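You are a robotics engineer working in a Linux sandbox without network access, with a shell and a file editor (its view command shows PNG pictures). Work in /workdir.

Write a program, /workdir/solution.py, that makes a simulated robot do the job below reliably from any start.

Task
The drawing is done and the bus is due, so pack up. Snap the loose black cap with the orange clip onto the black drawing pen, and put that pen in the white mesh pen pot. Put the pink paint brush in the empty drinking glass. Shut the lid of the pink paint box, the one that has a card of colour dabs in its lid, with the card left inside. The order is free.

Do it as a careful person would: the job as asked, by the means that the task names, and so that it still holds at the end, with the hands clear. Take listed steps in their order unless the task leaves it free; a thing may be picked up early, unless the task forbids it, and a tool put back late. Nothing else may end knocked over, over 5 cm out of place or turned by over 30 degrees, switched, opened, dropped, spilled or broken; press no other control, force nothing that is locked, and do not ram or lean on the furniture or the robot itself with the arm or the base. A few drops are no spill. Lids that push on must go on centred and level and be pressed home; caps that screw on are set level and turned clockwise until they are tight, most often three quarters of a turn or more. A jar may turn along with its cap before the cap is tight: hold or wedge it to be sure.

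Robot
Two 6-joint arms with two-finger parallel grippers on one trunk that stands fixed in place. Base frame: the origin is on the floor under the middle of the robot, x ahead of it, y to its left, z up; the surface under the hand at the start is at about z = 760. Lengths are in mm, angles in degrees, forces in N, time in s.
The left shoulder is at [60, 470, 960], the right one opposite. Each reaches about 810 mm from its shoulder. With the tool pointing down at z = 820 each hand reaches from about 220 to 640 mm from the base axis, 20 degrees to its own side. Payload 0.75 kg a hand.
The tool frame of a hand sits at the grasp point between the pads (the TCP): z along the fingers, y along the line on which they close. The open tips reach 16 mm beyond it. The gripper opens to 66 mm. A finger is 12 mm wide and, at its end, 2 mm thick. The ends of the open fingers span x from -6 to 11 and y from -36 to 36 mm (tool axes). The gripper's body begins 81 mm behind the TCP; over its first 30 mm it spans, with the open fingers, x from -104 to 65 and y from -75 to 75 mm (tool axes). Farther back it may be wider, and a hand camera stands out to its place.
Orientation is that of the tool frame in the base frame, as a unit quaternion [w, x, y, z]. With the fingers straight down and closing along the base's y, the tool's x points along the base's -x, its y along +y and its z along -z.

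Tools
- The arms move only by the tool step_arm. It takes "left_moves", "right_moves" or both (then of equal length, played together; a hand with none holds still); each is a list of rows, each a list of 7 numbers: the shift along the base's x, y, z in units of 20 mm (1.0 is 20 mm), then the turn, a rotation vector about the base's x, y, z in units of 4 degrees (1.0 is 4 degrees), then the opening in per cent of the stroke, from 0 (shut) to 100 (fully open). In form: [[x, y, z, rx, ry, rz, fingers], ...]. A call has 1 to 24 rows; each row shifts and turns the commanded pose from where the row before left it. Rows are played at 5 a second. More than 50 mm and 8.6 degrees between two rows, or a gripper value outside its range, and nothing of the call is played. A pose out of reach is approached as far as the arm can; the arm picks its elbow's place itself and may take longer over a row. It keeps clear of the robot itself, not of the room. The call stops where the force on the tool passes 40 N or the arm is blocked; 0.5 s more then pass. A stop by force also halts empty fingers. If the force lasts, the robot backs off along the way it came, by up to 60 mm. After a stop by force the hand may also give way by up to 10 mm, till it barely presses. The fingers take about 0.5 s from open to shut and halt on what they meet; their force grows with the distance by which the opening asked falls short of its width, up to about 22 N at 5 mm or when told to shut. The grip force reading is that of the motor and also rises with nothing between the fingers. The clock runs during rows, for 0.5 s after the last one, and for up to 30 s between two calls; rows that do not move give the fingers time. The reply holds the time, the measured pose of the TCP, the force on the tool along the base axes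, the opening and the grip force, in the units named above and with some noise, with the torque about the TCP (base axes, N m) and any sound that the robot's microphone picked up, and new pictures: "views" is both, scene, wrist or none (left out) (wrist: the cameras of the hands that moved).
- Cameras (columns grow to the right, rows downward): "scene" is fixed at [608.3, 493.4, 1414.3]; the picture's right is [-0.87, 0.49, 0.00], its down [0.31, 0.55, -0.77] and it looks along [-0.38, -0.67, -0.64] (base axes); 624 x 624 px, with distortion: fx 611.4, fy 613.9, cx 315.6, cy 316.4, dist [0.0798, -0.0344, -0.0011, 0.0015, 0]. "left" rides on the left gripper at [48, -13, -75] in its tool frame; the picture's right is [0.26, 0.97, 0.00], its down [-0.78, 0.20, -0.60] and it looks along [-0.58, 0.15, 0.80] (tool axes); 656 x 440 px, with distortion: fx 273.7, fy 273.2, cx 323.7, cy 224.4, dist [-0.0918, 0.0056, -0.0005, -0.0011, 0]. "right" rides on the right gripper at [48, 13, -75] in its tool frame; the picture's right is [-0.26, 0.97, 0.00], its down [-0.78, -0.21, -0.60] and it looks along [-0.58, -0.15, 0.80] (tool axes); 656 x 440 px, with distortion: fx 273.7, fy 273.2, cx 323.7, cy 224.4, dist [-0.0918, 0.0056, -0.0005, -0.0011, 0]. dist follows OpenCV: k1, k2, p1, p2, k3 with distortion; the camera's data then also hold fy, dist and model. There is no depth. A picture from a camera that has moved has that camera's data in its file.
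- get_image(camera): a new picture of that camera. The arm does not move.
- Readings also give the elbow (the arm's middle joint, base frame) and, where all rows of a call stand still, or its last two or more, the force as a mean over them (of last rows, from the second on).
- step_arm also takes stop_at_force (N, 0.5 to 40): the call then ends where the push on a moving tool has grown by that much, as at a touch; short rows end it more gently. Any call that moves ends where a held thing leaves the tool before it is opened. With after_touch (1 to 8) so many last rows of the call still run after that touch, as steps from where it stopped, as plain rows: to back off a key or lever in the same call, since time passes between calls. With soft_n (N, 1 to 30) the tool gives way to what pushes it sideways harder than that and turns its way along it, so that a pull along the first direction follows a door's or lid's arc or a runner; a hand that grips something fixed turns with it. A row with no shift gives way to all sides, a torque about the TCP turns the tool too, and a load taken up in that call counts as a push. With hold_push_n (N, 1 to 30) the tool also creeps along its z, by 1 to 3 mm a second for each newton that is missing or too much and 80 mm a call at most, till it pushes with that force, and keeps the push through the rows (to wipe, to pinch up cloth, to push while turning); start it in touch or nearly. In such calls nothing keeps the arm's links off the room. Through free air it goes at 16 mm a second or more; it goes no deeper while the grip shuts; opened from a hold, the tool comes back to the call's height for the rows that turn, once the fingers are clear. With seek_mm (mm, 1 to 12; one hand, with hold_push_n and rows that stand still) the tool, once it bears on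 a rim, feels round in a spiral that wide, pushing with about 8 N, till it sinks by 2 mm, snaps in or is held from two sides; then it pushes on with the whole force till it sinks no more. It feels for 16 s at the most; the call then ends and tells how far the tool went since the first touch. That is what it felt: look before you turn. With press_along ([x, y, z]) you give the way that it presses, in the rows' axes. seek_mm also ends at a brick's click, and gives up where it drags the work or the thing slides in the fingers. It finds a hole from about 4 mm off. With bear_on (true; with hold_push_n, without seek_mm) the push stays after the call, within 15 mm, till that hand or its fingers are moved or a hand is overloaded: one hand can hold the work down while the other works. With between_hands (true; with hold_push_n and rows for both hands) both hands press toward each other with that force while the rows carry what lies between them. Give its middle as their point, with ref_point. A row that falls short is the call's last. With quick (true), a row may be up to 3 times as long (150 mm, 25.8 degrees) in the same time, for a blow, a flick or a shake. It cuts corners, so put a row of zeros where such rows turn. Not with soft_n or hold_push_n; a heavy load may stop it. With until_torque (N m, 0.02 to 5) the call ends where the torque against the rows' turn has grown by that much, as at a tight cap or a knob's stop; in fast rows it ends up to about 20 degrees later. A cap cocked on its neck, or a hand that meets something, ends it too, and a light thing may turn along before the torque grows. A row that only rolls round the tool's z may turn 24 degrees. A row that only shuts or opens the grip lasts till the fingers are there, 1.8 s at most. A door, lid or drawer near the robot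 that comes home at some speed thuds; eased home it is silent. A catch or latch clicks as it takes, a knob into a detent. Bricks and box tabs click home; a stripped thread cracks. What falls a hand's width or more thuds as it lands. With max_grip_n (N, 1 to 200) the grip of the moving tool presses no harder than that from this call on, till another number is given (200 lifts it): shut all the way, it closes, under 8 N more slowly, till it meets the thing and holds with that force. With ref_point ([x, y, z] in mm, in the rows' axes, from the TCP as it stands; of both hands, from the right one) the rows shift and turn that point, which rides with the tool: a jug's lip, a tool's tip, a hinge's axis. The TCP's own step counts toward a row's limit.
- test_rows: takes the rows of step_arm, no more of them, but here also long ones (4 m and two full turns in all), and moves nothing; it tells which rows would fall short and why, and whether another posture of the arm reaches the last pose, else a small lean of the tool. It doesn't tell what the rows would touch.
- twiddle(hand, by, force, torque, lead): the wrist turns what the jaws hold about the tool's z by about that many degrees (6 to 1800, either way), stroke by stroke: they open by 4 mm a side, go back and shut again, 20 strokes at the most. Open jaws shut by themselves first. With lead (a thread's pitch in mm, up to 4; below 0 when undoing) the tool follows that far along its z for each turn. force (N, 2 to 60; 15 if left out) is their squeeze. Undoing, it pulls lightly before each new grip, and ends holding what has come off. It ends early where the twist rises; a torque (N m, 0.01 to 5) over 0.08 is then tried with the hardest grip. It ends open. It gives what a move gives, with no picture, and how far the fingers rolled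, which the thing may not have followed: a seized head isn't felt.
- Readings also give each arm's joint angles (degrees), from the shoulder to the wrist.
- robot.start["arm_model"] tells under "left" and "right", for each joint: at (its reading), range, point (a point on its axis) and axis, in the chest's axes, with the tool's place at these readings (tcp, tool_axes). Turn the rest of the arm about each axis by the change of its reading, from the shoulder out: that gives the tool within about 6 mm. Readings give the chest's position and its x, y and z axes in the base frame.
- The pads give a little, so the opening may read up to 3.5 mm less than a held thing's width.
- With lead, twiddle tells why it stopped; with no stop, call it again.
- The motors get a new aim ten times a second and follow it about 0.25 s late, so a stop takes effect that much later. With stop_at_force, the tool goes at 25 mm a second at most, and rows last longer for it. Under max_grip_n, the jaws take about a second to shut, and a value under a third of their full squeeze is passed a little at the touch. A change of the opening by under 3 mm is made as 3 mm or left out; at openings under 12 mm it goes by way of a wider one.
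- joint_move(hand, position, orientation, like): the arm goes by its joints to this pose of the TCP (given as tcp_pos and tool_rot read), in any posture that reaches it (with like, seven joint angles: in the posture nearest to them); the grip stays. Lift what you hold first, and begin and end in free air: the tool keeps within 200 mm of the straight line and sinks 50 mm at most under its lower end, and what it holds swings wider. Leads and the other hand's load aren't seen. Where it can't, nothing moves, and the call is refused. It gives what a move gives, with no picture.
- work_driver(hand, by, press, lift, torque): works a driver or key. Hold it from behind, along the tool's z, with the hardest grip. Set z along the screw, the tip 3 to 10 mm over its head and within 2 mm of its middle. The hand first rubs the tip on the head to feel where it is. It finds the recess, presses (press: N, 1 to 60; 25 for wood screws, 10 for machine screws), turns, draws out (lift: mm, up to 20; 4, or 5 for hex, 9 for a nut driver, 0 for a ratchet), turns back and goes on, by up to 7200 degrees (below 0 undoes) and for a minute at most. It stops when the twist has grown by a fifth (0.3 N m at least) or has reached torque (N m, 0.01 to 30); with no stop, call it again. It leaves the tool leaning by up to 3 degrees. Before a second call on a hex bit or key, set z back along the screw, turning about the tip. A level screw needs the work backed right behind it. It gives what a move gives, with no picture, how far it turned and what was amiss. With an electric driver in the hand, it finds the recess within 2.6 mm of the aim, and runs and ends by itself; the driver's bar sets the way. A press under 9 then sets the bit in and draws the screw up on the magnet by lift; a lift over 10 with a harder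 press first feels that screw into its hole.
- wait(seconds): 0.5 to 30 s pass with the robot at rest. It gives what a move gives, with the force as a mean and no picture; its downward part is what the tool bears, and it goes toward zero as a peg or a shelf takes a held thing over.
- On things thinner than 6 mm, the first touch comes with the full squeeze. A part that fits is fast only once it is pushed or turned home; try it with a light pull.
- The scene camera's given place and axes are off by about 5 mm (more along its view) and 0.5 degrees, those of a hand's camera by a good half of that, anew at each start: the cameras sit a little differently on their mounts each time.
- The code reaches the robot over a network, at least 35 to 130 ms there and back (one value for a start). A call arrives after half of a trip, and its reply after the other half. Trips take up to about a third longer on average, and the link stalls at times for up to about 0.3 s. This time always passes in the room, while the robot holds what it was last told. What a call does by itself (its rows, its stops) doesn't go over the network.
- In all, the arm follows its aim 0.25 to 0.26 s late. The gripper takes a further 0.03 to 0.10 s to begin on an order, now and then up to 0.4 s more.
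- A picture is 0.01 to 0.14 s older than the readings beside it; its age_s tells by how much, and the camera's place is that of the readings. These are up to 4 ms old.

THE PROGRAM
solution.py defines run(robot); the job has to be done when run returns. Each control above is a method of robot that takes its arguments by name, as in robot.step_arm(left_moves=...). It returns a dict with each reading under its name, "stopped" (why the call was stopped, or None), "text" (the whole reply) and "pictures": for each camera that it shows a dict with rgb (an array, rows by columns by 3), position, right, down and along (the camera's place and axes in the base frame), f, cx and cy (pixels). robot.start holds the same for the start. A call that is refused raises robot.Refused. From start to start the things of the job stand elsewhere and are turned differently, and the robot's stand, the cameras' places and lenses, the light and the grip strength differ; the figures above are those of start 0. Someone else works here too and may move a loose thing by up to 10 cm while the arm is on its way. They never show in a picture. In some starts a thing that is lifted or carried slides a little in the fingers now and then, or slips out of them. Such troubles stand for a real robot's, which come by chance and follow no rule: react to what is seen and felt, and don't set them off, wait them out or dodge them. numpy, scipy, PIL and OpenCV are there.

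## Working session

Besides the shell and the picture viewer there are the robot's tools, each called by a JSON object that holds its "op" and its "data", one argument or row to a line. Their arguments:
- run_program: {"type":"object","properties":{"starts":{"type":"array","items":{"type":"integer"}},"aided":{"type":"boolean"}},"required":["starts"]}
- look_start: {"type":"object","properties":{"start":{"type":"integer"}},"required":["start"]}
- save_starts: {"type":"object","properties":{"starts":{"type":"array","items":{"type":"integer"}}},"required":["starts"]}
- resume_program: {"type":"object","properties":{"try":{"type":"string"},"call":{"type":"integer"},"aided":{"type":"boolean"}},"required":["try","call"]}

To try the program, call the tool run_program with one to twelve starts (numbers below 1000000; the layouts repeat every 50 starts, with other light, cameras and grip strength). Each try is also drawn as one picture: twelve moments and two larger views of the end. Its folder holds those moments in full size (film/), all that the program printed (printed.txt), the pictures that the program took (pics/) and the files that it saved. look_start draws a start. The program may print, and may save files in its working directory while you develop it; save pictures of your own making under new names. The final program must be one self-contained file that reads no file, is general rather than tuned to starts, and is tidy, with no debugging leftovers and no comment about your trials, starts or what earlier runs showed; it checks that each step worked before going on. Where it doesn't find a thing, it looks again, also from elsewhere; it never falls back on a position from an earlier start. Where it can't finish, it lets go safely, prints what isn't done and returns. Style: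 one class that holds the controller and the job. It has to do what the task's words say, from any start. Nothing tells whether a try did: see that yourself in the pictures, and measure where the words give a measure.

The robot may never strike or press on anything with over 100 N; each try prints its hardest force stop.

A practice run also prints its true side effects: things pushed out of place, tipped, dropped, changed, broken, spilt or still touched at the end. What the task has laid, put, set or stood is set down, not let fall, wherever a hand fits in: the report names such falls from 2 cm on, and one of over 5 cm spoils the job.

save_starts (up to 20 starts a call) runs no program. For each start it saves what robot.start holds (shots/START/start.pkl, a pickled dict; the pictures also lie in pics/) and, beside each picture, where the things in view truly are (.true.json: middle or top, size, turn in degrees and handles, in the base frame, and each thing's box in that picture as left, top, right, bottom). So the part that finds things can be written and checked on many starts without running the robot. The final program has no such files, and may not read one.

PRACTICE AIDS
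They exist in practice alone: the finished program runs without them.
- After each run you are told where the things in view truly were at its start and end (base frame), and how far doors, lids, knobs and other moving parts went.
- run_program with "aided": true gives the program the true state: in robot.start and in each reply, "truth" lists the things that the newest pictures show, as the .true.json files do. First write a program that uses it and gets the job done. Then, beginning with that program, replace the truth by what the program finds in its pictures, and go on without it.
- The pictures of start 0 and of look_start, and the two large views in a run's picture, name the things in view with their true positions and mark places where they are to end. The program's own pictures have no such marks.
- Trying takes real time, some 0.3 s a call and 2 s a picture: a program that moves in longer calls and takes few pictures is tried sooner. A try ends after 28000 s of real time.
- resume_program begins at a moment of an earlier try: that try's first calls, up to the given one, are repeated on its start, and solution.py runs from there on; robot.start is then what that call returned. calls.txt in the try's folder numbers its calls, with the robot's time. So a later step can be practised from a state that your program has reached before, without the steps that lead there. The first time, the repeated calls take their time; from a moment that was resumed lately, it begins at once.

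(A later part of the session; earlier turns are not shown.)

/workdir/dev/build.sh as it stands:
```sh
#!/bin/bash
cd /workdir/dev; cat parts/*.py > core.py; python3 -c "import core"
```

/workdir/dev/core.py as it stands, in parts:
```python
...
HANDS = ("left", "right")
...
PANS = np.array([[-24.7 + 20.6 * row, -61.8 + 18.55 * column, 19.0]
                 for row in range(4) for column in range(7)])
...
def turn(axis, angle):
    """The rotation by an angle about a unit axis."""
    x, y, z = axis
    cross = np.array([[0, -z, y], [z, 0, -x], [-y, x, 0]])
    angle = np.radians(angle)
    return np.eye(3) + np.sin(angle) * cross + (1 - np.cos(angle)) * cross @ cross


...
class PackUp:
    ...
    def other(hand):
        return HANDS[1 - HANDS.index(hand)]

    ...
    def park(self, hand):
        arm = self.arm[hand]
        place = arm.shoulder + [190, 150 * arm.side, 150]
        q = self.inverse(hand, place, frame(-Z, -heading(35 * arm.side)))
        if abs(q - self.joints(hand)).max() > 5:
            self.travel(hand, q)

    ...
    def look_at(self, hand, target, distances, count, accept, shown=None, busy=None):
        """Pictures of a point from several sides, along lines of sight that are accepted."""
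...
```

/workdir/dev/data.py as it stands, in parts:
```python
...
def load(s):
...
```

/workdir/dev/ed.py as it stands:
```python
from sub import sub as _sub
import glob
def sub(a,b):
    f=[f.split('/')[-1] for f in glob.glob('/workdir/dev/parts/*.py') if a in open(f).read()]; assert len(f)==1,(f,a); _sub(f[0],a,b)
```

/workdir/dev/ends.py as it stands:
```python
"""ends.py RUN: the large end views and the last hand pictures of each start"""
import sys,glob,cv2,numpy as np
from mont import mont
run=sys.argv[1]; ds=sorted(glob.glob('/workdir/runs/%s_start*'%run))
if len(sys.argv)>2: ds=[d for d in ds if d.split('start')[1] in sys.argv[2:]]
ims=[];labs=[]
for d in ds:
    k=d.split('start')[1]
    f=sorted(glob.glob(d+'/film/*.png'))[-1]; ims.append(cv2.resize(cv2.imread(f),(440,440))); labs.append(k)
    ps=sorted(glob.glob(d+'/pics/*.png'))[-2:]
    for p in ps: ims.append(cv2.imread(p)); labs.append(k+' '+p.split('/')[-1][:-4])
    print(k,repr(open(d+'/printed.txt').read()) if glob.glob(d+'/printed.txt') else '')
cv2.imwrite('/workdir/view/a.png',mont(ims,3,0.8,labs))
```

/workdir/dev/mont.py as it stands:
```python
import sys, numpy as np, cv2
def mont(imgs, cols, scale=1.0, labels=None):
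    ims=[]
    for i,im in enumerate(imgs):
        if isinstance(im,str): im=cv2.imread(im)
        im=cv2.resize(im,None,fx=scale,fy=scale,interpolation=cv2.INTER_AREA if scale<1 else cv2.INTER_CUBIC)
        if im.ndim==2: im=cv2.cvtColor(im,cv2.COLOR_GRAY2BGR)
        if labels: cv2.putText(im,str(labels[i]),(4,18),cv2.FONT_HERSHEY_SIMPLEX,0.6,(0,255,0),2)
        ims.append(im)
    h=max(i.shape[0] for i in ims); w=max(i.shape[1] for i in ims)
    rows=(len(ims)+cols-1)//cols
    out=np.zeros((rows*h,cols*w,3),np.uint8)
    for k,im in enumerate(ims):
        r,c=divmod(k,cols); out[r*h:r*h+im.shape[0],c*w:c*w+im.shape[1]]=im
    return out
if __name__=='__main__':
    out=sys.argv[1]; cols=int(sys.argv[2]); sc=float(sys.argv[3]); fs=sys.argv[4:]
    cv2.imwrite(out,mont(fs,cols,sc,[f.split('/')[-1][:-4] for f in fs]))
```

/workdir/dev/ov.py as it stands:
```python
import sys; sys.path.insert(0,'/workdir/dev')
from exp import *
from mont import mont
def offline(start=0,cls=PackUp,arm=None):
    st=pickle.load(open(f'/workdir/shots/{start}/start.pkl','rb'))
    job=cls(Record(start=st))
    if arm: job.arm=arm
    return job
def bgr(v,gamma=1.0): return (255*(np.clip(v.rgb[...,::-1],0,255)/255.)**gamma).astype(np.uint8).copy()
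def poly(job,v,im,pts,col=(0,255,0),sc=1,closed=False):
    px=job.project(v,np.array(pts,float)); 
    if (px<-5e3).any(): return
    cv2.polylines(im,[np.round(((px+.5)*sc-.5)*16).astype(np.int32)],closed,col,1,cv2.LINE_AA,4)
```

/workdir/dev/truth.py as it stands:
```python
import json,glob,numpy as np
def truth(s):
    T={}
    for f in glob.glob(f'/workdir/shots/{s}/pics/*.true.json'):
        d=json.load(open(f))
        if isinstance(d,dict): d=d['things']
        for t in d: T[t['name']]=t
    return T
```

```bash
cd /workdir/dev; export OMP_NUM_THREADS=1; python3 ends.py 048 40 41 43 44; cat dry.py
```

```text
40 ''
41 ''
43 ''
44 ''
"""Kinematic dry run: no physics, truth instead of vision."""
from ov import *
from truth import truth
import exp
class Dry(PackUp):
    verbose=True
    def setup(s,start):
        s.number=start; s.T=truth(start); s.state=dict(s.state); s.out=[]; s.rows=0; s.looks=0
        g=lambda k:([t for n,t in s.T.items() if k in n] or [None])[0]
        lid=g('box lid'); s.box=Record(place=np.array(lid['pivot'])-[60,80,22],yaw=0.,lid=112.7); x,y,_=s.box.place; s.lane=Record(front=x-60,left=y+210,right=y-640)
        for n,k in (('pot','pen pot'),('glass','drinking')): s.vessels[n]=Record(place=np.r_[g(k)['centre'][:2],TABLE],score=1)
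        def lying(n,c,yaw): a=heading(yaw); return Record(name=n,end=np.r_[c[:2],TABLE+RODS[n].radius]-a*RODS[n].length/2,axes=frame(a,-Z),score=1,sure=False)
        s.rods['pen']=lying('pen',g('drawing pen')['centre'],90); b=g('round paint'); s.rods['brush']=lying('brush',b['centre'],b['yaw'])
        s.rods['cap']=Record(name='cap',end=s.box.place+[-10,-101,0],axes=frame(Z,-Y),score=1,sure=False)
        for h in HANDS: s.park(h)
        return s
    def say(s,*a): s.out.append(' '.join(map(str,a)))
    def follow(s,h,path,**k): s.arm[h].read=np.array(path[-1]); s.arm[h].aim=s.arm[h].read.copy(); s.rows+=len(path); return True
    def command(s,aims): return True
    def relax(s,*h): pass
    def settle(s,*a,**k): pass
    def press(s,*a): s.heard+='click snap'; return True
    def grip(s,h,o,**k): s.arm[h].opening=o; s.state[h+'_grip_width']=o or 8; return o or 8
    def look(s,h,shown=None): s.looks+=1; return Record(camera=h)
    def sight_pans(s,v,t=0): return None
    def vessel_moved(s,n,v): return False
    def watch_over(s,plan,target,*a):
        v=super().watch_over(plan,target,*a); h=s.other(plan.hand); c=s.hand_camera(h,s.arm[h].read)[0]; s.say('  watcher',h,v and (round(np.linalg.norm(c-target)),round(90-angle_between(c-target,Z)))); s.blind+=not v; return v
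    blind=0
    def locate_rod(s,n,views,*a): s.say('  find',n,[v.camera[0] for v in views]); return [Record(**{**vars(s.rods[n]),'score':1})]
    def locate_vessel(s,n,views,*a): s.say('  find',n,[v.camera[0] for v in views]); return s.vessels[n]
    def streak_in(s,*a): return 1
    def route(s,h,goal,*a):
        s.goal=goal; r=super().route(h,goal,*a)
        if not r: pickle.dump((h,{k:v for k,v in vars(s).items() if k!='robot'}),open('/tmp/route_%d_%d.pkl'%(s.number,s.rows),'wb'))
        return r
    notes=''
    def again(s,f,*a):
        for i in range(4):
            try: return f(*a)
            except Trouble as e:
                s.notes+=' | '+str(e)+' '+'>'.join(f.name for f in traceback.extract_tb(e.__traceback__)[1:]); s.say('  TROUBLE',e)
                if i==3: raise
    def let_go(s,h,**k):
        r=s.held(h); s.say('  let go',h,r.name,np.round(s.middle(r)),np.round(r.axes[:,2],1)); super().let_go(h,**k)
    def rod_moved(s,*a): return False
    def fit_load(s,h,views): load,(tcp,axes)=s.arm[h].load,s.pose(h); s.say('  inspect',load.name,len(views)); return Record(name=load.name,end=tcp+axes@load.end,axes=axes@load.axes,score=9)
    def pick(s,rod,plan): s.say('  pick',rod.name,plan.hand,np.round(plan.values,1),'score %.0f'%plan.score,np.round(plan.postures[-1])); super().pick(rod,plan)
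    def plan_meeting(s,*a):
        t0=time.process_time(); p=super().plan_meeting(*a); s.say('  meeting',a[0],a[3],p and (round(p.score),np.round(p.values[:7]),np.round(p.holder.postures[0]),np.round(p.mover.postures[1])),'%.1fs'%(time.process_time()-t0)); return p
    def plan_stow(s,h,l,n,like=None):
        p=super().plan_stow(h,l,n,like)
        if l is s.arm[h].load: s.say('  plan_stow',h,n,p and (round(p.score),np.round(p.values),np.round(p.postures[1])))
        return p
def one(start):
    t0=time.process_time(); job=offline(start,Dry).setup(start); res='OK'
    try: [job.again(*a) for a in ((job.shut_lid,),(job.cap_pen,),(job.stow,'capped pen','pot'),(job.stow,'brush','glass'))]; res+=job.notes
    except Trouble as e: res='TROUBLE '+str(e)+' '+'>'.join(f.name for f in traceback.extract_tb(e.__traceback__)); pickle.dump({k:v for k,v in vars(job).items() if k not in('robot',)},open('/tmp/dry%d.pkl'%start,'wb'))
    except Exception: res=traceback.format_exc()
    return '%d box %s: %s  blind %d rows %d looks %d cpu %.0f'%(start,job.box.place[:2],res,job.blind,job.rows,job.looks,time.process_time()-t0),job.out
if __name__=='__main__':
    from multiprocessing import Pool
    v=sys.argv[1]=='v'; starts=list(map(int,sys.argv[2:])) or range(30)
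    for head,out in Pool(2).imap(one,starts):
        print(head,flush=True)
        if v: print('\n'.join(out))
        elif 'OK' not in head: print('\n'.join(out[-2:]))
```

View /workdir/view/a.png

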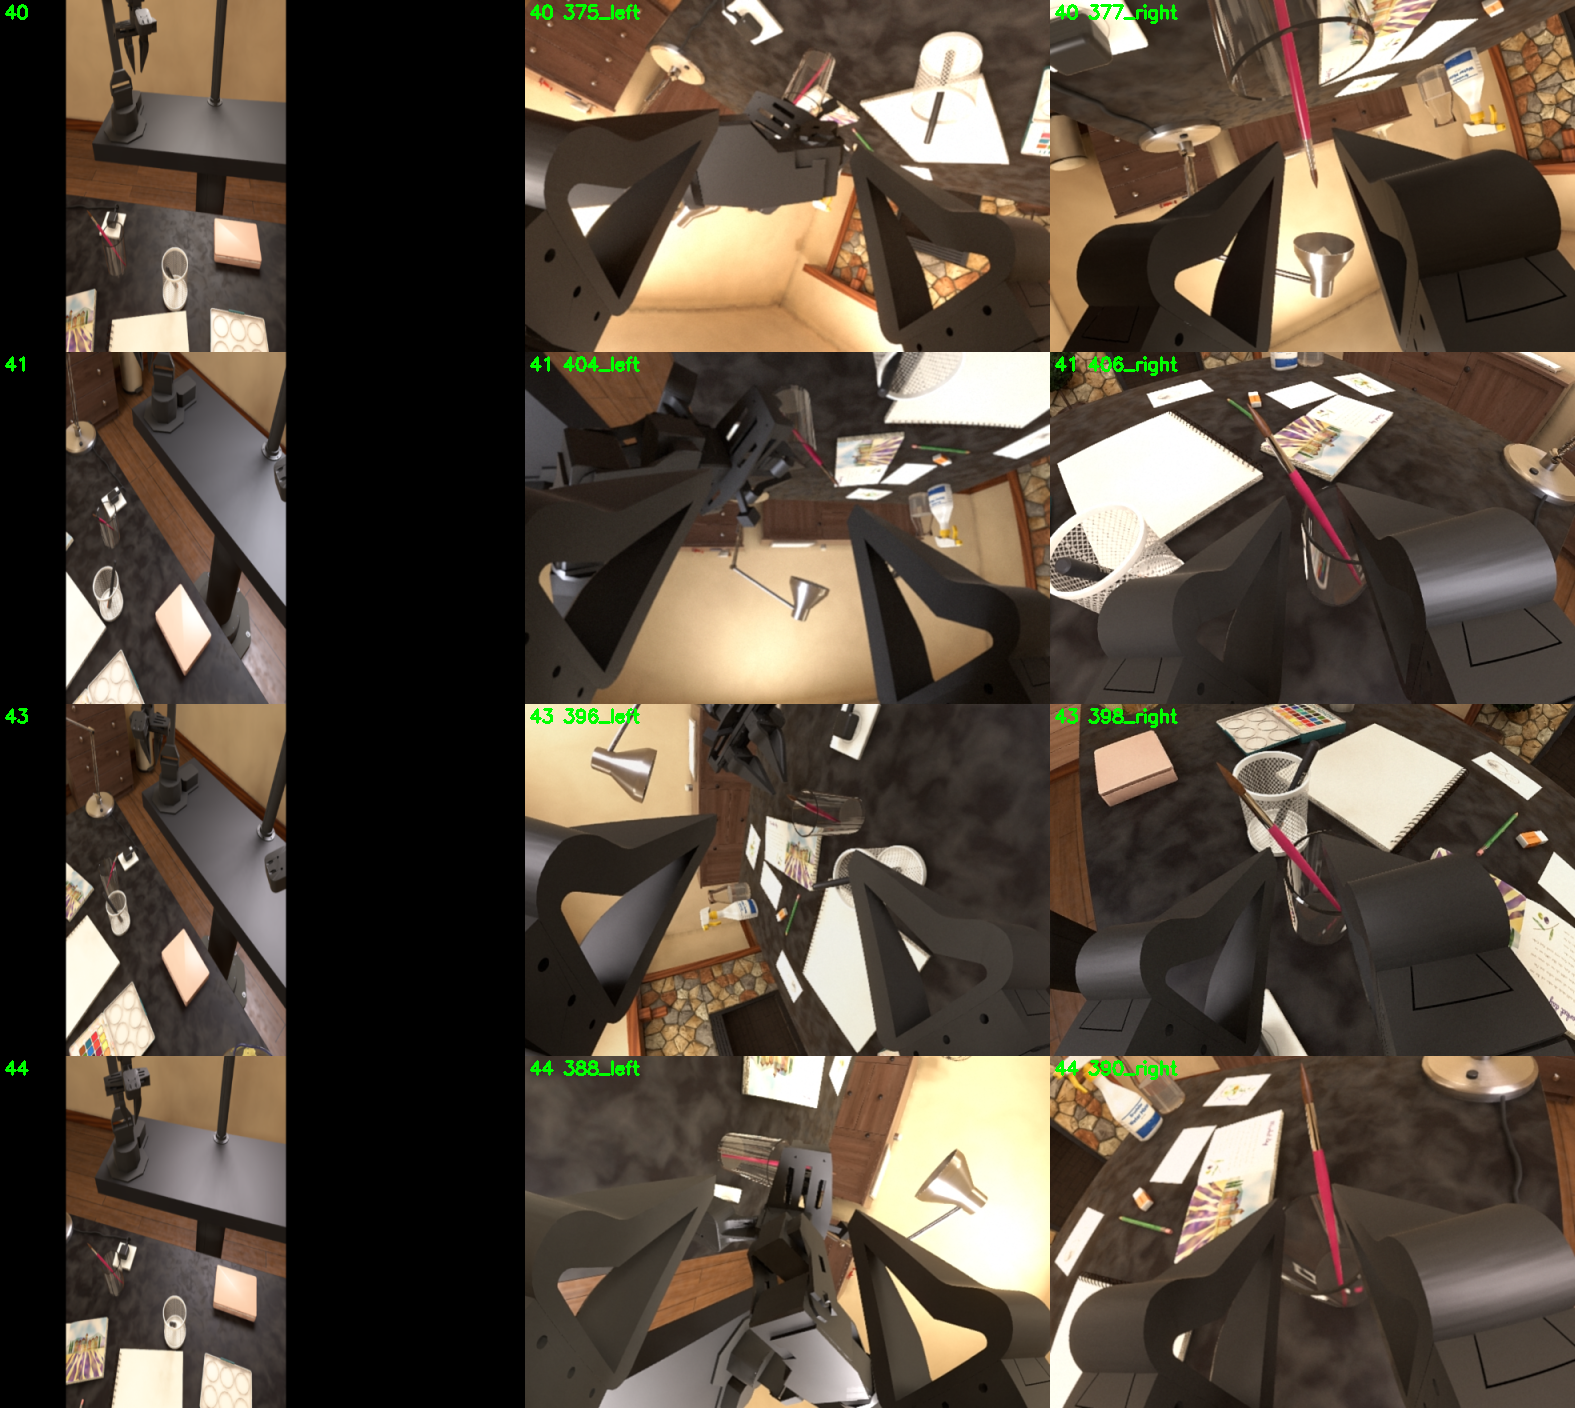

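```bash
cd /workdir/dev; export OMP_NUM_THREADS=1; cat > /tmp/e.py <<'EOF'
from ed import sub
sub('''        sightings = []
        for hand in HANDS:
            self.park(self.other(hand))
            axes = turn(Z, self.box.yaw)
            views = self.look_at(hand, self.box.place + axes @ PANS.mean(0), (190, 320), 9,
                                 lambda sight: sight[2] < -0.6 and sight @ axes[:, 0] > -0.15)
            sightings += filter(None, map(self.sight_pans, views))
        while min(sum(each.view.camera == hand for each in sightings) for hand in HANDS) >= 6:
''','''        axes = turn(Z, self.box.yaw)
        sightings = []

        def count(hand):
            return sum(each.view.camera == hand for each in sightings)

        for hand, distances in itertools.product(HANDS, ((190, 320), (280, 400), (360, 480))):
            if count(hand) < 8:
                self.park(self.other(hand))
                views = self.look_at(hand, self.box.place + axes @ PANS.mean(0), distances, 9,
                                     lambda sight: sight[2] < -0.6 and sight @ axes[:, 0] > -0.15)
                sightings += filter(None, map(self.sight_pans, views))
        while min(map(count, HANDS)) >= 6:
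''')
EOF
python3 /tmp/e.py 2>&1 || PYTHONPATH=. python3 /tmp/e.py; bash build.sh; grep -n "def calibrate" -A28 core.py; cat exp.py | head -60; cat truth.py; cat ov.py | head -40
```

```text
Traceback (most recent call last):
  File "/tmp/e.py", line 1, in <module>
    from ed import sub
ModuleNotFoundError: No module named 'ed'
1025:    def calibrate(self):
1026-        """Finds where the hands and their cameras truly are, with the pans as the target."""
1027-        axes = turn(Z, self.box.yaw)
1028-        sightings = []
1029-
1030-        def count(hand):
1031-            return sum(each.view.camera == hand for each in sightings)
1032-
1033-        for hand, distances in itertools.product(HANDS, ((190, 320), (280, 400), (360, 480))):
1034-            if count(hand) < 8:
1035-                self.park(self.other(hand))
1036-                views = self.look_at(hand, self.box.place + axes @ PANS.mean(0), distances, 9,
1037-                                     lambda sight: sight[2] < -0.6 and sight @ axes[:, 0] > -0.15)
1038-                sightings += filter(None, map(self.sight_pans, views))
1039-        while min(map(count, HANDS)) >= 6:
1040-            errors = self.fit_calibration(sightings)
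1041-            if errors.max() < 2:
1042-                for each in sightings:
1043-                    each.view.place, each.view.axes = self.hand_camera(each.view.camera, each.view.q)
1044-                self.box.lid = max((self.lid_opening(each.view, self.box) for each in sightings),
1045-                                   key=lambda found: found[1])[0]
1046-                return self.mark_lane(self.lane.sighting)
1047-            sightings.pop(errors.argmax())
1048-        raise Trouble("too few good views of the paint pans")
1049-
1050-    def survey(self):
1051-        """Pictures that cover the table where the hands may work."""
1052-        views = []
1053-        for hand in HANDS[::-1]:
import sys, pickle, time, traceback; sys.path.insert(0,'/workdir/dev')
from core import *
np.set_printoptions(precision=2,suppress=True,linewidth=160)
LOG=None
def log(*a):
    global LOG
    if LOG is None: LOG=open('out.txt','w')
    print(*a,file=LOG,flush=True)
class Spy:
    """wraps the robot: counts calls, logs sounds and stops"""
    def __init__(s,robot): s.r=robot; s.start=robot.start; s.Refused=robot.Refused; s.n=0; s.truth={}; s.note(robot.start)
    def note(s,d):
        for t in d.get('truth') or []: s.truth[t['name']]=t
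    def __getattr__(s,name):
        f=getattr(s.r,name)
        def g(**k):
            try: d=f(**k)
            except s.Refused as e: log('  [refused',name,str(e)[:200],']'); raise
            s.n+=1; s.note(d); s.last=d
            ex=[l for l in d['text'].split('\n') if not l.startswith(('t:','left_','right_','chest','right joints','left joints','stops so','truth','hardest press'))]
            if ex and name!='get_image': log('  [call',s.n,'t',d.get('t'),']',' | '.join(ex)[:300])
            return d
        return g
def T(job,key):
    return [t for n,t in job.robot.truth.items() if key in n][0]
def truth_world(job):
    lid=T(job,'box lid'); job.box=Record(place=np.array(lid['pivot'])-[60,80,22],yaw=0.,lid=lid['now'])
    for n,k,r,h in (('pot','pen pot',41,98),('glass','drinking glass',38,105)):
        job.things[n]=Record(place=np.r_[T(job,k)['centre'][:2],TABLE],radius=r,height=h)
    job.lane=Record(front=job.box.place[0]-60,left=job.box.place[1]+210,right=job.box.place[1]-640)
    job.things['cap']=Record(place=job.box.place+[-10,-101,0],radius=7,height=37)
def dump(obj,name):
    def strip(o):
        if isinstance(o,Record):
            d=dict(vars(o))
            if 'rgb' in d: d['rgb']=d['rgb'].astype(np.uint8)
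            return Record(**{k:strip(v) for k,v in d.items()})
        if isinstance(o,(list,tuple)): return [strip(x) for x in o]
        if isinstance(o,dict): return {k:strip(v) for k,v in o.items()}
        return o
    pickle.dump(strip(obj),open(name,'wb'))
def save_state(job,name):
    pickle.dump({k:v for k,v in vars(job).items() if k not in('robot','state')},open(name,'wb'))
    log('state saved at call',job.robot.n,'t',job.state['t'])
def load_state(cls,robot,name):
    job=cls.__new__(cls); vars(job).update(pickle.load(open(name,'rb'))); job.robot=Spy(robot); job.note(job.robot.wait(seconds=0.5))
    return job
import json,glob,numpy as np
def truth(s):
    T={}
    for f in glob.glob(f'/workdir/shots/{s}/pics/*.true.json'):
        d=json.load(open(f))
        if isinstance(d,dict): d=d['things']
        for t in d: T[t['name']]=t
    return T
import sys; sys.path.insert(0,'/workdir/dev')
from exp import *
from mont import mont
def offline(start=0,cls=PackUp,arm=None):
    st=pickle.load(open(f'/workdir/shots/{start}/start.pkl','rb'))
    job=cls(Record(start=st))
    if arm: job.arm=arm
    return job
def bgr(v,gamma=1.0): return (255*(np.clip(v.rgb[...,::-1],0,255)/255.)**gamma).astype(np.uint8).copy()
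def poly(job,v,im,pts,col=(0,255,0),sc=1,closed=False):
    px=job.project(v,np.array(pts,float)); 
    if (px<-5e3).any(): return
    cv2.polylines(im,[np.round(((px+.5)*sc-.5)*16).astype(np.int32)],closed,col,1,cv2.LINE_AA,4)
```

```bash
cd /workdir; printf "import sys; sys.path.insert(0,'/workdir/dev')\nfrom trial import *\ndef run(robot): Trial(Spy(robot)).work()\n" > solution.py; cat solution.py
```

```text
import sys; sys.path.insert(0,'/workdir/dev')
from trial import *
def run(robot): Trial(Spy(robot)).work()
```

{"op": "run_program", "data": {
  "starts": [42,92,66,78],
  "aided": true
}}

```text
start 42: the program ran to its end; ended at 699 s after 337 calls; force stops 0; side effects: none; picture: runs/049_start42/film.png
truly, at the start (base frame, mm): black drawing pen middle [530.0, 97.0, 765.0], turned 0.0 degrees; pen pot middle [610.0, 70.0, 809.0], turned -90.0 degrees; round paint brush middle [443.0, -51.0, 763.0], turned 107.0 degrees; drinking glass middle [524.0, -223.0, 813.0], turned -93.0 degrees; new paint box lid middle [539.0, 280.0, 836.0], turned to 112.7 degrees (shut 0.0, open 185.0); colour swatch card middle [537.0, 280.0, 834.0], turned -90.0 degrees; new umber paint pan middle [425.0, 292.0, 775.0], turned -90.0 degrees; new olive paint pan middle [425.0, 274.0, 775.0], turned -90.0 degrees; new sap green paint pan middle [425.0, 311.0, 775.0], turned -90.0 degrees; new indigo paint pan middle [446.0, 292.0, 775.0], turned -90.0 degrees; new turquoise paint pan middle [446.0, 274.0, 775.0], turned -90.0 degrees; new sepia paint pan middle [425.0, 255.0, 775.0], turned -90.0 degrees; new sky blue paint pan middle [446.0, 311.0, 775.0], turned -90.0 degrees; new sienna paint pan middle [425.0, 330.0, 775.0], turned -90.0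 degrees; new mint green paint pan middle [446.0, 255.0, 775.0], turned -90.0 degrees; new teal paint pan middle [446.0, 330.0, 775.0], turned -90.0 degrees
truly, at the end (base frame, mm): black drawing pen middle [591.0, 18.0, 820.0], turned 73.0 degrees; pen pot middle [597.0, 18.0, 809.0], turned -91.0 degrees; round paint brush middle [540.0, -238.0, 851.0], turned -42.0 degrees; drinking glass middle [524.0, -223.0, 813.0], turned -93.0 degrees; new paint box lid middle [446.0, 281.0, 788.0], turned to -0.0 degrees (shut 0.0, open 185.0); desk lamp cord middle [390.0, -332.0, 767.0]; desk lamp plug middle [440.0, -210.0, 772.0], turned -90.0 degrees; new paint box middle [447.0, 281.0, 771.0], turned -90.0 degrees; desk lamp middle [529.0, -540.0, 988.0], turned 110.0 degrees; desk lamp switch middle [445.0, -521.0, 782.0], slid to -0.0 (shut 0.0, open 2.0)
truly, parts that move: new paint box lid turns from 0 (shut) to 185 (open) degrees: 112.7 at the start, -0 to 112.7 on the way, -0 at the end; desk lamp switch slides from 0 (shut) to 2 (open) mm: -0 at the start, -0 to -0 on the way, -0 at the end; pocket journal cover turns from 0 (shut) to 180 (open) degrees: 180 at the start, 180 to 180 on the way, 180 at the end; top sketchbook page turns from 0 (shut) to 178 (open) degrees: -0 at the start, -0 to -0 on the way, -0 at the end; used paint box lid turns from 0 (shut) to 185 (open) degrees: 183.2 at the start, 183.2 to 183.2 on the way, 183.2 at the end

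start 92: the program ran to its end; ended at 718 s after 336 calls; force stops 0; side effects: none; picture: runs/049_start92/film.png
truly, at the start (base frame, mm): black drawing pen middle [530.0, 97.0, 765.0], turned 0.0 degrees; pen pot middle [610.0, 70.0, 809.0], turned -90.0 degrees; round paint brush middle [443.0, -51.0, 763.0], turned 107.0 degrees; drinking glass middle [524.0, -223.0, 813.0], turned -93.0 degrees; new paint box lid middle [539.0, 280.0, 836.0], turned to 112.7 degrees (shut 0.0, open 185.0); black pen cap middle [440.0, 179.0, 778.0], turned -90.0 degrees; desk lamp plug middle [440.0, -210.0, 772.0], turned -90.0 degrees; new black paint pan middle [425.0, 218.0, 775.0], turned -90.0 degrees; new slate paint pan middle [425.0, 237.0, 775.0], turned -90.0 degrees; new sepia paint pan middle [425.0, 255.0, 775.0], turned -90.0 degrees; new deep green paint pan middle [446.0, 218.0, 775.0], turned -90.0 degrees; new olive paint pan middle [425.0, 274.0, 775.0], turned -90.0 degrees; new cobalt paint pan middle [446.0, 237.0, 775.0], turned -90.0 degrees; new mint green paint pan middle [446.0, 255.0, 775.0], turned -90.0 degrees; new umber paint pan middle [425.0, 292.0, 775.0], turned -90.0 degrees; new violet paint pan middle [466.0, 218.0, 775.0], turned -90.0 degrees
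truly, at the end (base frame, mm): black drawing pen middle [604.0, 70.0, 820.0], turned -159.0 degrees; pen pot middle [610.0, 70.0, 809.0], turned -90.0 degrees; round paint brush middle [545.0, -224.0, 852.0], turned -7.0 degrees; drinking glass middle [524.0, -223.0, 813.0], turned -93.0 degrees; new paint box lid middle [449.0, 280.0, 788.0], turned to -0.0 degrees (shut 0.0, open 185.0); desk lamp cord middle [390.0, -332.0, 767.0]; desk lamp plug middle [440.0, -210.0, 772.0], turned -90.0 degrees; new paint box middle [449.0, 280.0, 771.0], turned -90.0 degrees; desk lamp middle [529.0, -540.0, 988.0], turned 110.0 degrees; desk lamp switch middle [445.0, -521.0, 782.0], slid to -0.0 (shut 0.0, open 2.0)
truly, parts that move: new paint box lid turns from 0 (shut) to 185 (open) degrees: 112.7 at the start, -0 to 112.7 on the way, -0 at the end; desk lamp switch slides from 0 (shut) to 2 (open) mm: -0 at the start, -0 to -0 on the way, -0 at the end; pocket journal cover turns from 0 (shut) to 180 (open) degrees: 180 at the start, 180 to 180 on the way, 180 at the end; top sketchbook page turns from 0 (shut) to 178 (open) degrees: -0 at the start, -0 to -0 on the way, -0 at the end; used paint box lid turns from 0 (shut) to 185 (open) degrees: 183.2 at the start, 183.2 to 183.2 on the way, 183.2 at the end

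start 66: the program ran to its end; ended at 781 s after 360 calls; force stops 0; side effects: none; picture: runs/049_start66/film.png
truly, at the start (base frame, mm): black drawing pen middle [530.0, 97.0, 765.0], turned 0.0 degrees; pen pot middle [593.0, 52.0, 809.0], turned -97.0 degrees; round paint brush middle [421.0, -73.0, 763.0], turned -31.0 degrees; drinking glass middle [535.0, -204.0, 813.0], turned -168.0 degrees; new paint box lid middle [539.0, 280.0, 836.0], turned to 112.7 degrees (shut 0.0, open 185.0); black pen cap middle [440.0, 179.0, 778.0], turned -90.0 degrees; new black paint pan middle [425.0, 218.0, 775.0], turned -90.0 degrees; new slate paint pan middle [425.0, 237.0, 775.0], turned -90.0 degrees; new sepia paint pan middle [425.0, 255.0, 775.0], turned -90.0 degrees; new deep green paint pan middle [446.0, 218.0, 775.0], turned -90.0 degrees; new olive paint pan middle [425.0, 274.0, 775.0], turned -90.0 degrees; new cobalt paint pan middle [446.0, 237.0, 775.0], turned -90.0 degrees; new mint green paint pan middle [446.0, 255.0, 775.0], turned -90.0 degrees; new umber paint pan middle [425.0, 292.0, 775.0], turned -90.0 degrees; new turquoise paint pan middle [446.0, 274.0, 775.0], turned -90.0 degrees; new violet paint pan middle [466.0, 218.0, 775.0], turned -90.0 degrees
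truly, at the end (base frame, mm): black drawing pen middle [587.0, 53.0, 820.0], turned -177.0 degrees; pen pot middle [593.0, 52.0, 809.0], turned -97.0 degrees; round paint brush middle [556.0, -202.0, 852.0], turned 6.0 degrees; drinking glass middle [535.0, -204.0, 813.0], turned -168.0 degrees; new paint box lid middle [447.0, 281.0, 788.0], turned to -0.0 degrees (shut 0.0, open 185.0); desk lamp cord middle [390.0, -332.0, 767.0]; desk lamp plug middle [440.0, -210.0, 772.0], turned -90.0 degrees; new paint box middle [448.0, 281.0, 771.0], turned -90.0 degrees; desk lamp middle [529.0, -540.0, 988.0], turned 110.0 degrees; desk lamp switch middle [445.0, -521.0, 782.0], slid to -0.0 (shut 0.0, open 2.0)
truly, parts that move: new paint box lid turns from 0 (shut) to 185 (open) degrees: 112.7 at the start, -0 to 112.7 on the way, -0 at the end; desk lamp switch slides from 0 (shut) to 2 (open) mm: -0 at the start, -0 to -0 on the way, -0 at the end; pocket journal cover turns from 0 (shut) to 180 (open) degrees: 180 at the start, 180 to 180 on the way, 180 at the end; top sketchbook page turns from 0 (shut) to 178 (open) degrees: -0 at the start, -0 to -0 on the way, -0 at the end; used paint box lid turns from 0 (shut) to 185 (open) degrees: 183.2 at the start, 183.2 to 183.2 on the way, 183.2 at the end

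start 78: the program ran to its end; ended at 791 s after 356 calls; force stops 0; side effects: none; picture: runs/049_start78/film.png
truly, at the start (base frame, mm): black drawing pen middle [530.0, 97.0, 765.0], turned 0.0 degrees; pen pot middle [596.0, -62.0, 809.0], turned 2.0 degrees; round paint brush middle [390.0, -102.0, 763.0], turned 92.0 degrees; drinking glass middle [535.0, -229.0, 813.0], turned -46.0 degrees; new paint box lid middle [539.0, 280.0, 836.0], turned to 112.7 degrees (shut 0.0, open 185.0); colour swatch card middle [537.0, 280.0, 834.0], turned -90.0 degrees; new slate paint pan middle [425.0, 237.0, 775.0], turned -90.0 degrees; new sepia paint pan middle [425.0, 255.0, 775.0], turned -90.0 degrees; new black paint pan middle [425.0, 218.0, 775.0], turned -90.0 degrees; new olive paint pan middle [425.0, 274.0, 775.0], turned -90.0 degrees; black pen cap middle [440.0, 179.0, 778.0], turned -90.0 degrees; new cobalt paint pan middle [446.0, 237.0, 775.0], turned -90.0 degrees; new mint green paint pan middle [446.0, 255.0, 775.0], turned -90.0 degrees; new deep green paint pan middle [446.0, 218.0, 775.0], turned -90.0 degrees; new umber paint pan middle [425.0, 292.0, 775.0], turned -90.0 degrees; new turquoise paint pan middle [446.0, 274.0, 775.0], turned -90.0 degrees
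truly, at the end (base frame, mm): black drawing pen middle [596.0, -43.0, 833.0], turned -167.0 degrees; pen pot middle [596.0, -62.0, 809.0], turned 2.0 degrees; round paint brush middle [555.0, -237.0, 852.0], turned -11.0 degrees; drinking glass middle [535.0, -229.0, 813.0], turned -46.0 degrees; new paint box lid middle [448.0, 280.0, 788.0], turned to -0.0 degrees (shut 0.0, open 185.0); desk lamp cord middle [390.0, -332.0, 767.0]; desk lamp plug middle [440.0, -210.0, 772.0], turned -90.0 degrees; new paint box middle [448.0, 280.0, 771.0], turned -90.0 degrees; desk lamp middle [529.0, -540.0, 988.0], turned 110.0 degrees; desk lamp switch middle [445.0, -521.0, 782.0], slid to -0.0 (shut 0.0, open 2.0)
truly, parts that move: new paint box lid turns from 0 (shut) to 185 (open) degrees: 112.7 at the start, -0 to 112.7 on the way, -0 at the end; desk lamp switch slides from 0 (shut) to 2 (open) mm: -0 at the start, -0 to -0 on the way, -0 at the end; pocket journal cover turns from 0 (shut) to 180 (open) degrees: 180 at the start, 180 to 180 on the way, 180 at the end; top sketchbook page turns from 0 (shut) to 178 (open) degrees: -0 at the start, -0 to -0 on the way, -0 at the end; used paint box lid turns from 0 (shut) to 185 (open) degrees: 183.2 at the start, 183.2 to 183.2 on the way, 183.2 at the end
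```

```bash
cd /workdir; cp dev/core.py solution.py; for k in 42 92 66 78; do echo == $k; grep -E 'box \[|stock|found|TROUBLE|FAILED|MOVED|worked over|stands in|picked|let go' runs/049_start$k/out.txt | cut -c1-200; done
```

```text
== 42
77 t139 box [460.23 275.4  760.  ] -0.7 118.0
108 t186 stock pot 0.29 glass 0.30 brush 0.59 pen 0.26 cap 0.21
108 t186 DONE take_stock
127 t233     ~ MOVED box [-3.  1.  0.] to [446.0, 281.0, 788.0] None
141 t262 found cap 0.38 err [-0.1  1.8  0.5] tilt 0/0 3 views
150 t287     ~ MOVED pot [-14. -53.   0.] to [597.0, 17.0, 809.0] 0
152 t288 found pen 0.28 err [1.  0.1 0. ] tilt 90/90 3 views
162 t304   picked along 107.4 off 5.6 slant 110.8 width 8.3
194 t377   picked along 23.1 off 0.4 slant 165.0 width 10.8
221 t470     worked over True (6) 8 9 12 14 17 (25) [ 1.4  2.2 24.6]
253 t535 found pot 0.43 [-0.9 -1.3] 6 views
268 t570   let go left capped pen [764.0, 885.0] err [ 2.3 -0.  -1.9] tilt 24/24
275 t577   stands in True 0.64
286 t600 found glass 0.38 [ 1.6 -0.7] 3 views
296 t627 found brush 0.65 err [-1.   1.1  0.8] tilt 0/1 3 views
308 t646   picked along 119.9 off 7.1 slant 85.0 width 5.4
327 t681   let go right brush [768.0, 954.0] err [-0.7 -0.3  1.1] tilt 73/77
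334 t687   stands in True 0.56
== 92
77 t144 box [460.68 276.18 760.  ] -0.7 112.0
108 t193 stock pot 0.27 glass 0.28 brush 0.54 pen 0.21 cap 0.19
108 t193 DONE take_stock
139 t269 found cap 0.31 err [2.6 0.6 0.5] tilt 0/0 3 views
151 t298 found pen 0.24 err [ 1.5 -0.   0. ] tilt 90/90 3 views
161 t315   picked along 107.8 off 5.5 slant 111.7 width 8.3
196 t390     ~ MOVED cap [ 3. -1.  1.] to [443.0, 178.0, 779.0] 0
198 t392   picked along 24.4 off -0.8 slant 165.1 width 10.9
225 t490     worked over True (3) (3) 7 8 11 14 15 17 (26) [-0.1 -0.2 26.2]
248 t536 found pot 0.40 [-1.1 -0.8] 3 views
269 t578   let go left capped pen [763.0, 885.0] err [ 2.   1.2 -1.1] tilt 24/24
276 t585   stands in True 0.55
286 t605 found glass 0.30 [ 1.3 -1.3] 3 views
296 t628 found brush 0.67 err [-1.1 -0.4  0.8] tilt 0/1 3 views
307 t652   picked along 118.9 off 6.9 slant -84.9 width 5.1
325 t694   let go right brush [771.0, 955.0] err [ 0.7 -2.3 -0.3] tilt 73/76
332 t700   stands in True 0.72
== 66
95 t187 box [452.52 279.02 760.  ] -0.6 112.0
126 t238 stock pot 0.27 glass 0.26 brush 0.54 pen 0.16 cap 0.16
126 t238 DONE take_stock
157 t311 found cap 0.31 err [-0.3  1.5  0.5] tilt 0/0 3 views
168 t338 found pen 0.28 err [0.8 0.3 0. ] tilt 90/90 3 views
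178 t355   picked along 106.9 off 6.0 slant 111.5 width 8.2
216 t447   picked along 24.3 off -0.4 slant 164.4 width 11.2
247 t561     worked over True (0) 10 8 9 12 14 17 18 (23) [-0.5  0.5 22.8]
272 t612 found pot 0.30 [ 0.5 -2.3] 3 views
291 t654   let go left capped pen [763.0, 887.0] err [ 0.5  0.5 -0.4] tilt 19/20
298 t661   stands in True 0.69
309 t684 found glass 0.26 [ 1.3 -1.9] 3 views
319 t708 found brush 0.63 err [ 2.2 -1.8  0.8] tilt 0/1 3 views
327 t719     ~ MOVED brush [3. 2. 1.] to [424.0, -71.0, 764.0] 3
329 t722   picked along 119.6 off 6.7 slant -84.5 width 5.9
350 t759   let go right brush [771.0, 956.0] err [-0.4 -1.2 -1.2] tilt 74/76
357 t766   stands in True 0.75
== 78
64 t121 box [451.65 278.07 760.  ] -0.7 113.5
95 t169 stock pot 0.31 glass 0.24 brush 0.64 pen 0.23 cap 0.20
95 t169 DONE take_stock
126 t242 found cap 0.33 err [-0.5  1.1  0.5] tilt 0/0 3 views
137 t263 found pen 0.31 err [0.4 1.3 0. ] tilt 90/90 3 views
148 t279   picked along 104.7 off 4.5 slant 111.5 width 8.4
192 t377   picked along 24.6 off 0.8 slant 165.0 width 11.4
217 t476     worked over True (2) 8 10 12 14 16 18 (24) [-0.1 -1.7 23.6]
237 t516 found pot 0.44 [-0.5  0.6] 3 views
285 t634   let go right capped pen [773.0, 899.0] err [ 1.9  0.4 -2.3] tilt 14/166
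292 t641   stands in True 0.66
304 t666 found glass 0.35 [ 2.5 -1.1] 3 views
317 t704 found brush 0.61 err [0.4 0.6 0.8] tilt 0/1 3 views
329 t732   picked along 131.9 off 5.7 slant -85.4 width 5.6
346 t770   let go right brush [770.0, 955.0] err [ 1.  -1.  -0.9] tilt 73/74
353 t777   stands in True 0.72
```

{"op": "save_starts", "data": {
  "starts": [30,31,32,33,34,35,36,37,38,39,40,41,42,43,44]
}}

```text
shots/30: start.pkl, pics/000_scene.true.json, pics/000_right.true.json, pics/000_left.true.json
shots/31: start.pkl, pics/000_scene.true.json, pics/000_right.true.json, pics/000_left.true.json
shots/32: start.pkl, pics/000_scene.true.json, pics/000_right.true.json, pics/000_left.true.json
shots/33: start.pkl, pics/000_scene.true.json, pics/000_right.true.json, pics/000_left.true.json
shots/34: start.pkl, pics/000_scene.true.json, pics/000_right.true.json, pics/000_left.true.json
shots/35: start.pkl, pics/000_scene.true.json, pics/000_right.true.json, pics/000_left.true.json
shots/36: start.pkl, pics/000_scene.true.json, pics/000_right.true.json, pics/000_left.true.json
shots/37: start.pkl, pics/000_scene.true.json, pics/000_right.true.json, pics/000_left.true.json
shots/38: start.pkl, pics/000_scene.true.json, pics/000_right.true.json, pics/000_left.true.json
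shots/39: start.pkl, pics/000_scene.true.json, pics/000_right.true.json, pics/000_left.true.json
shots/40: start.pkl, pics/000_scene.true.json, pics/000_right.true.json, pics/000_left.true.json
shots/41: start.pkl, pics/000_scene.true.json, pics/000_right.true.json, pics/000_left.true.json
shots/42: start.pkl, pics/000_scene.true.json, pics/000_right.true.json, pics/000_left.true.json
shots/43: start.pkl, pics/000_scene.true.json, pics/000_right.true.json, pics/000_left.true.json
shots/44: start.pkl, pics/000_scene.true.json, pics/000_right.true.json, pics/000_left.true.json
```

```bash
cd /workdir/dev; export OMP_NUM_THREADS=1; cat > t29.py <<'EOF'
from truth import truth
import numpy as np,pickle
for k in range(45):
    T=truth(k); g=lambda s:([t for n,t in T.items() if s in n] or [None])[0]
    lid=g('new paint box lid') or g('box lid')
    if not lid: print(k,'no lid'); continue
    b=np.array(lid['pivot'])[:2]-[60,80]
    f=lambda t: None if t is None else (np.array(t['centre'][:2])-b).round().tolist()
    st=pickle.load(open(f'/workdir/shots/{k}/start.pkl','rb'))
    br=g('round paint')
    print(k,'box',b,'pen',f(g('drawing pen')),'cap',f(g('pen cap')),'pot',f(g('pen pot')),'glass',f(g('drinking')),'brush',f(br),br and br['yaw'],'chest',st['chest position'],'lid',lid.get('now'))
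EOF
python3 t29.py
```

```text
0 box [400.  80.] pen [80.0, -183.0] cap None pot [160.0, -210.0] glass [84.0, -356.0] brush [-10.0, -328.0] -69.0 chest [-0.0, 0.1, 960.2] lid 112.7
1 box [450.  80.] pen [80.0, -183.0] cap None pot [160.0, -210.0] glass [103.0, -480.0] brush [-1.0, -275.0] 128.0 chest [-0.1, -0.0, 959.9] lid 112.7
2 box [400. 230.] pen [80.0, -183.0] cap [-10.0, -101.0] pot [147.0, -216.0] glass [126.0, -330.0] brush [-4.0, -289.0] 53.0 chest [-0.0, 0.0, 960.3] lid 112.7
3 box [400.  80.] pen [80.0, -183.0] cap None pot [160.0, -210.0] glass [49.0, -321.0] brush [-61.0, -323.0] 72.0 chest [0.1, 0.2, 960.0] lid 112.7
4 box [400. 130.] pen [80.0, -183.0] cap None pot [160.0, -210.0] glass [107.0, -328.0] brush [-76.0, -279.0] 103.0 chest [-0.0, 0.1, 960.1] lid 112.7
5 box [450. 130.] pen [80.0, -183.0] cap [-10.0, -101.0] pot [160.0, -210.0] glass [107.0, -357.0] brush [-50.0, -292.0] -31.0 chest [-0.0, 0.1, 960.1] lid 112.7
6 box [400. 130.] pen [80.0, -183.0] cap None pot [160.0, -210.0] glass [130.0, -380.0] brush [44.0, -354.0] 72.0 chest [-0.0, 0.1, 960.0] lid 112.7
7 box [400. 130.] pen [80.0, -183.0] cap [-10.0, -101.0] pot [145.0, -196.0] glass [106.0, -421.0] brush [3.0, -301.0] -12.0 chest [-0.0, 0.0, 959.8] lid 112.7
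8 box [400.  80.] pen [80.0, -183.0] cap None pot [160.0, -210.0] glass [84.0, -426.0] brush [-32.0, -265.0] -104.0 chest [0.0, -0.1, 959.9] lid 112.7
9 box [400. 130.] pen [80.0, -183.0] cap [-10.0, -101.0] pot [140.0, -319.0] glass [78.0, -442.0] brush [-29.0, -226.0] 94.0 chest [-0.0, -0.1, 960.1] lid 112.7
10 box [400. 230.] pen [80.0, -183.0] cap None pot [160.0, -210.0] glass [108.0, -346.0] brush [-49.0, -313.0] 44.0 chest [-0.1, 0.1, 960.3] lid 112.7
11 box [450.  80.] pen [80.0, -183.0] cap [-10.0, -101.0] pot [160.0, -210.0] glass [132.0, -306.0] brush [-85.0, -235.0] 101.0 chest [-0.0, -0.1, 960.0] lid 112.7
12 box [400. 130.] pen [80.0, -183.0] cap None pot [160.0, -210.0] glass [64.0, -335.0] brush [-26.0, -310.0] -82.0 chest [-0.1, 0.1, 960.0] lid 112.7
13 box [450. 130.] pen [80.0, -183.0] cap None pot [142.0, -282.0] glass [117.0, -409.0] brush [-20.0, -226.0] 48.0 chest [0.0, -0.2, 959.9] lid 112.7
14 box [400. 130.] pen [80.0, -183.0] cap None pot [160.0, -210.0] glass [-12.0, -371.0] brush [-22.0, -231.0] 144.0 chest [-0.1, -0.1, 960.0] lid 112.7
15 box [400. 130.] pen [80.0, -183.0] cap None pot [160.0, -210.0] glass [96.0, -402.0] brush [36.0, -231.0] -99.0 chest [-0.0, -0.0, 960.1] lid 112.7
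16 box [450. 280.] pen [80.0, -183.0] cap [-10.0, -101.0] pot [143.0, -228.0] glass [85.0, -484.0] brush [-29.0, -353.0] -31.0 chest [0.0, -0.0, 960.1] lid 112.7
17 box [400. 230.] pen [80.0, -183.0] cap [-10.0, -101.0] pot [144.0, -235.0] glass [72.0, -492.0] brush [-44.0, -359.0] -157.0 chest [0.1, -0.1, 960.0] lid 112.7
18 box [400. 230.] pen [80.0, -183.0] cap [-10.0, -101.0] pot [147.0, -238.0] glass [95.0, -412.0] brush [-13.0, -245.0] -74.0 chest [0.0, -0.0, 960.1] lid 112.7
19 box [400. 130.] pen [80.0, -183.0] cap [-10.0, -101.0] pot [160.0, -210.0] glass [115.0, -481.0] brush [-25.0, -339.0] 25.0 chest [0.0, -0.0, 959.8] lid 112.7
20 box [400. 230.] pen [80.0, -183.0] cap None pot [160.0, -210.0] glass [120.0, -468.0] brush [-28.0, -228.0] 42.0 chest [-0.1, 0.0, 959.9] lid 112.7
21 box [400.  80.] pen [80.0, -183.0] cap None pot [145.0, -233.0] glass [103.0, -397.0] brush [-57.0, -253.0] -64.0 chest [-0.0, 0.0, 959.8] lid 112.7
22 box [400. 130.] pen [80.0, -183.0] cap None pot [143.0, -228.0] glass [24.0, -396.0] brush [46.0, -304.0] 1.0 chest [0.1, -0.1, 959.9] lid 112.7
23 box [400. 130.] pen [80.0, -183.0] cap [-10.0, -101.0] pot [144.0, -173.0] glass [51.0, -331.0] brush [-67.0, -357.0] 92.0 chest [0.1, 0.1, 960.1] lid 112.7
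24 box [400.  80.] pen [80.0, -183.0] cap None pot [145.0, -254.0] glass [83.0, -374.0] brush [-44.0, -243.0] -24.0 chest [0.1, 0.1, 960.0] lid 112.7
25 box [400. 230.] pen [80.0, -183.0] cap [-10.0, -101.0] pot [160.0, -210.0] glass [89.0, -503.0] brush [-4.0, -235.0] -67.0 chest [-0.1, 0.2, 960.0] lid 112.7
26 box [400. 230.] pen [80.0, -183.0] cap [-10.0, -101.0] pot [160.0, -210.0] glass [84.0, -446.0] brush [16.0, -298.0] -172.0 chest [-0.1, -0.2, 960.1] lid 112.7
27 box [400. 130.] pen [80.0, -183.0] cap None pot [160.0, -210.0] glass [96.0, -371.0] brush [-37.0, -212.0] 168.0 chest [0.0, -0.0, 960.0] lid 112.7
28 box [450. 280.] pen [80.0, -183.0] cap [-10.0, -101.0] pot [146.0, -342.0] glass [85.0, -509.0] brush [-60.0, -382.0] 92.0 chest [0.1, 0.0, 959.9] lid 112.7
29 box [400. 230.] pen [80.0, -183.0] cap None pot [160.0, -210.0] glass [65.0, -379.0] brush [-98.0, -305.0] 92.0 chest [-0.1, 0.0, 960.0] lid 112.7
30 box [400.  80.] pen [80.0, -183.0] cap None pot [144.0, -227.0] glass [107.0, -460.0] brush [-93.0, -364.0] 101.0 chest [-0.1, 0.1, 960.1] lid 112.7
31 box [400. 130.] pen [80.0, -183.0] cap [-10.0, -101.0] pot [144.0, -206.0] glass [143.0, -355.0] brush [40.0, -356.0] -105.0 chest [-0.0, 0.2, 960.0] lid 112.7
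32 box [400.  80.] pen [80.0, -183.0] cap None pot [160.0, -210.0] glass [138.0, -327.0] brush [-4.0, -278.0] 89.0 chest [-0.0, 0.1, 960.1] lid 112.7
33 box [400.  80.] pen [80.0, -183.0] cap None pot [142.0, -242.0] glass [127.0, -350.0] brush [11.0, -253.0] 66.0 chest [0.1, -0.1, 959.8] lid 112.7
34 box [450.  80.] pen [80.0, -183.0] cap [-10.0, -101.0] pot [141.0, -135.0] glass [97.0, -304.0] brush [-35.0, -241.0] -52.0 chest [-0.1, 0.0, 959.9] lid 112.7
35 box [400. 130.] pen [80.0, -183.0] cap None pot [160.0, -210.0] glass [142.0, -364.0] brush [-10.0, -356.0] 64.0 chest [-0.0, -0.1, 960.0] lid 112.7
36 box [450. 130.] pen [80.0, -183.0] cap None pot [160.0, -210.0] glass [135.0, -310.0] brush [14.0, -352.0] -56.0 chest [0.0, -0.1, 960.0] lid 112.7
37 box [400. 130.] pen [80.0, -183.0] cap None pot [142.0, -224.0] glass [77.0, -424.0] brush [-14.0, -200.0] -51.0 chest [-0.0, 0.1, 960.0] lid 112.7
38 box [400. 130.] pen [80.0, -183.0] cap None pot [160.0, -210.0] glass [63.0, -356.0] brush [-29.0, -225.0] -101.0 chest [-0.0, -0.1, 960.0] lid 112.7
39 box [400. 130.] pen [80.0, -183.0] cap None pot [142.0, -185.0] glass [114.0, -318.0] brush [-42.0, -247.0] -51.0 chest [0.2, 0.2, 960.2] lid 112.7
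40 box [450.  80.] pen [80.0, -183.0] cap None pot [160.0, -210.0] glass [116.0, -426.0] brush [-75.0, -228.0] 115.0 chest [0.2, -0.1, 959.8] lid 112.7
41 box [450. 130.] pen [80.0, -183.0] cap [-10.0, -101.0] pot [160.0, -210.0] glass [64.0, -378.0] brush [-8.0, -215.0] -67.0 chest [-0.1, 0.0, 960.1] lid 112.7
42 box [450. 280.] pen [80.0, -183.0] cap None pot [160.0, -210.0] glass [74.0, -503.0] brush [-7.0, -331.0] 107.0 chest [0.0, 0.1, 959.9] lid 112.7
43 box [400.  80.] pen [80.0, -183.0] cap None pot [142.0, -281.0] glass [118.0, -417.0] brush [-2.0, -330.0] 115.0 chest [-0.0, -0.0, 960.1] lid 112.7
44 box [400. 130.] pen [80.0, -183.0] cap None pot [160.0, -210.0] glass [91.0, -485.0] brush [4.0, -313.0] 77.0 chest [0.1, 0.2, 960.2] lid 112.7
```

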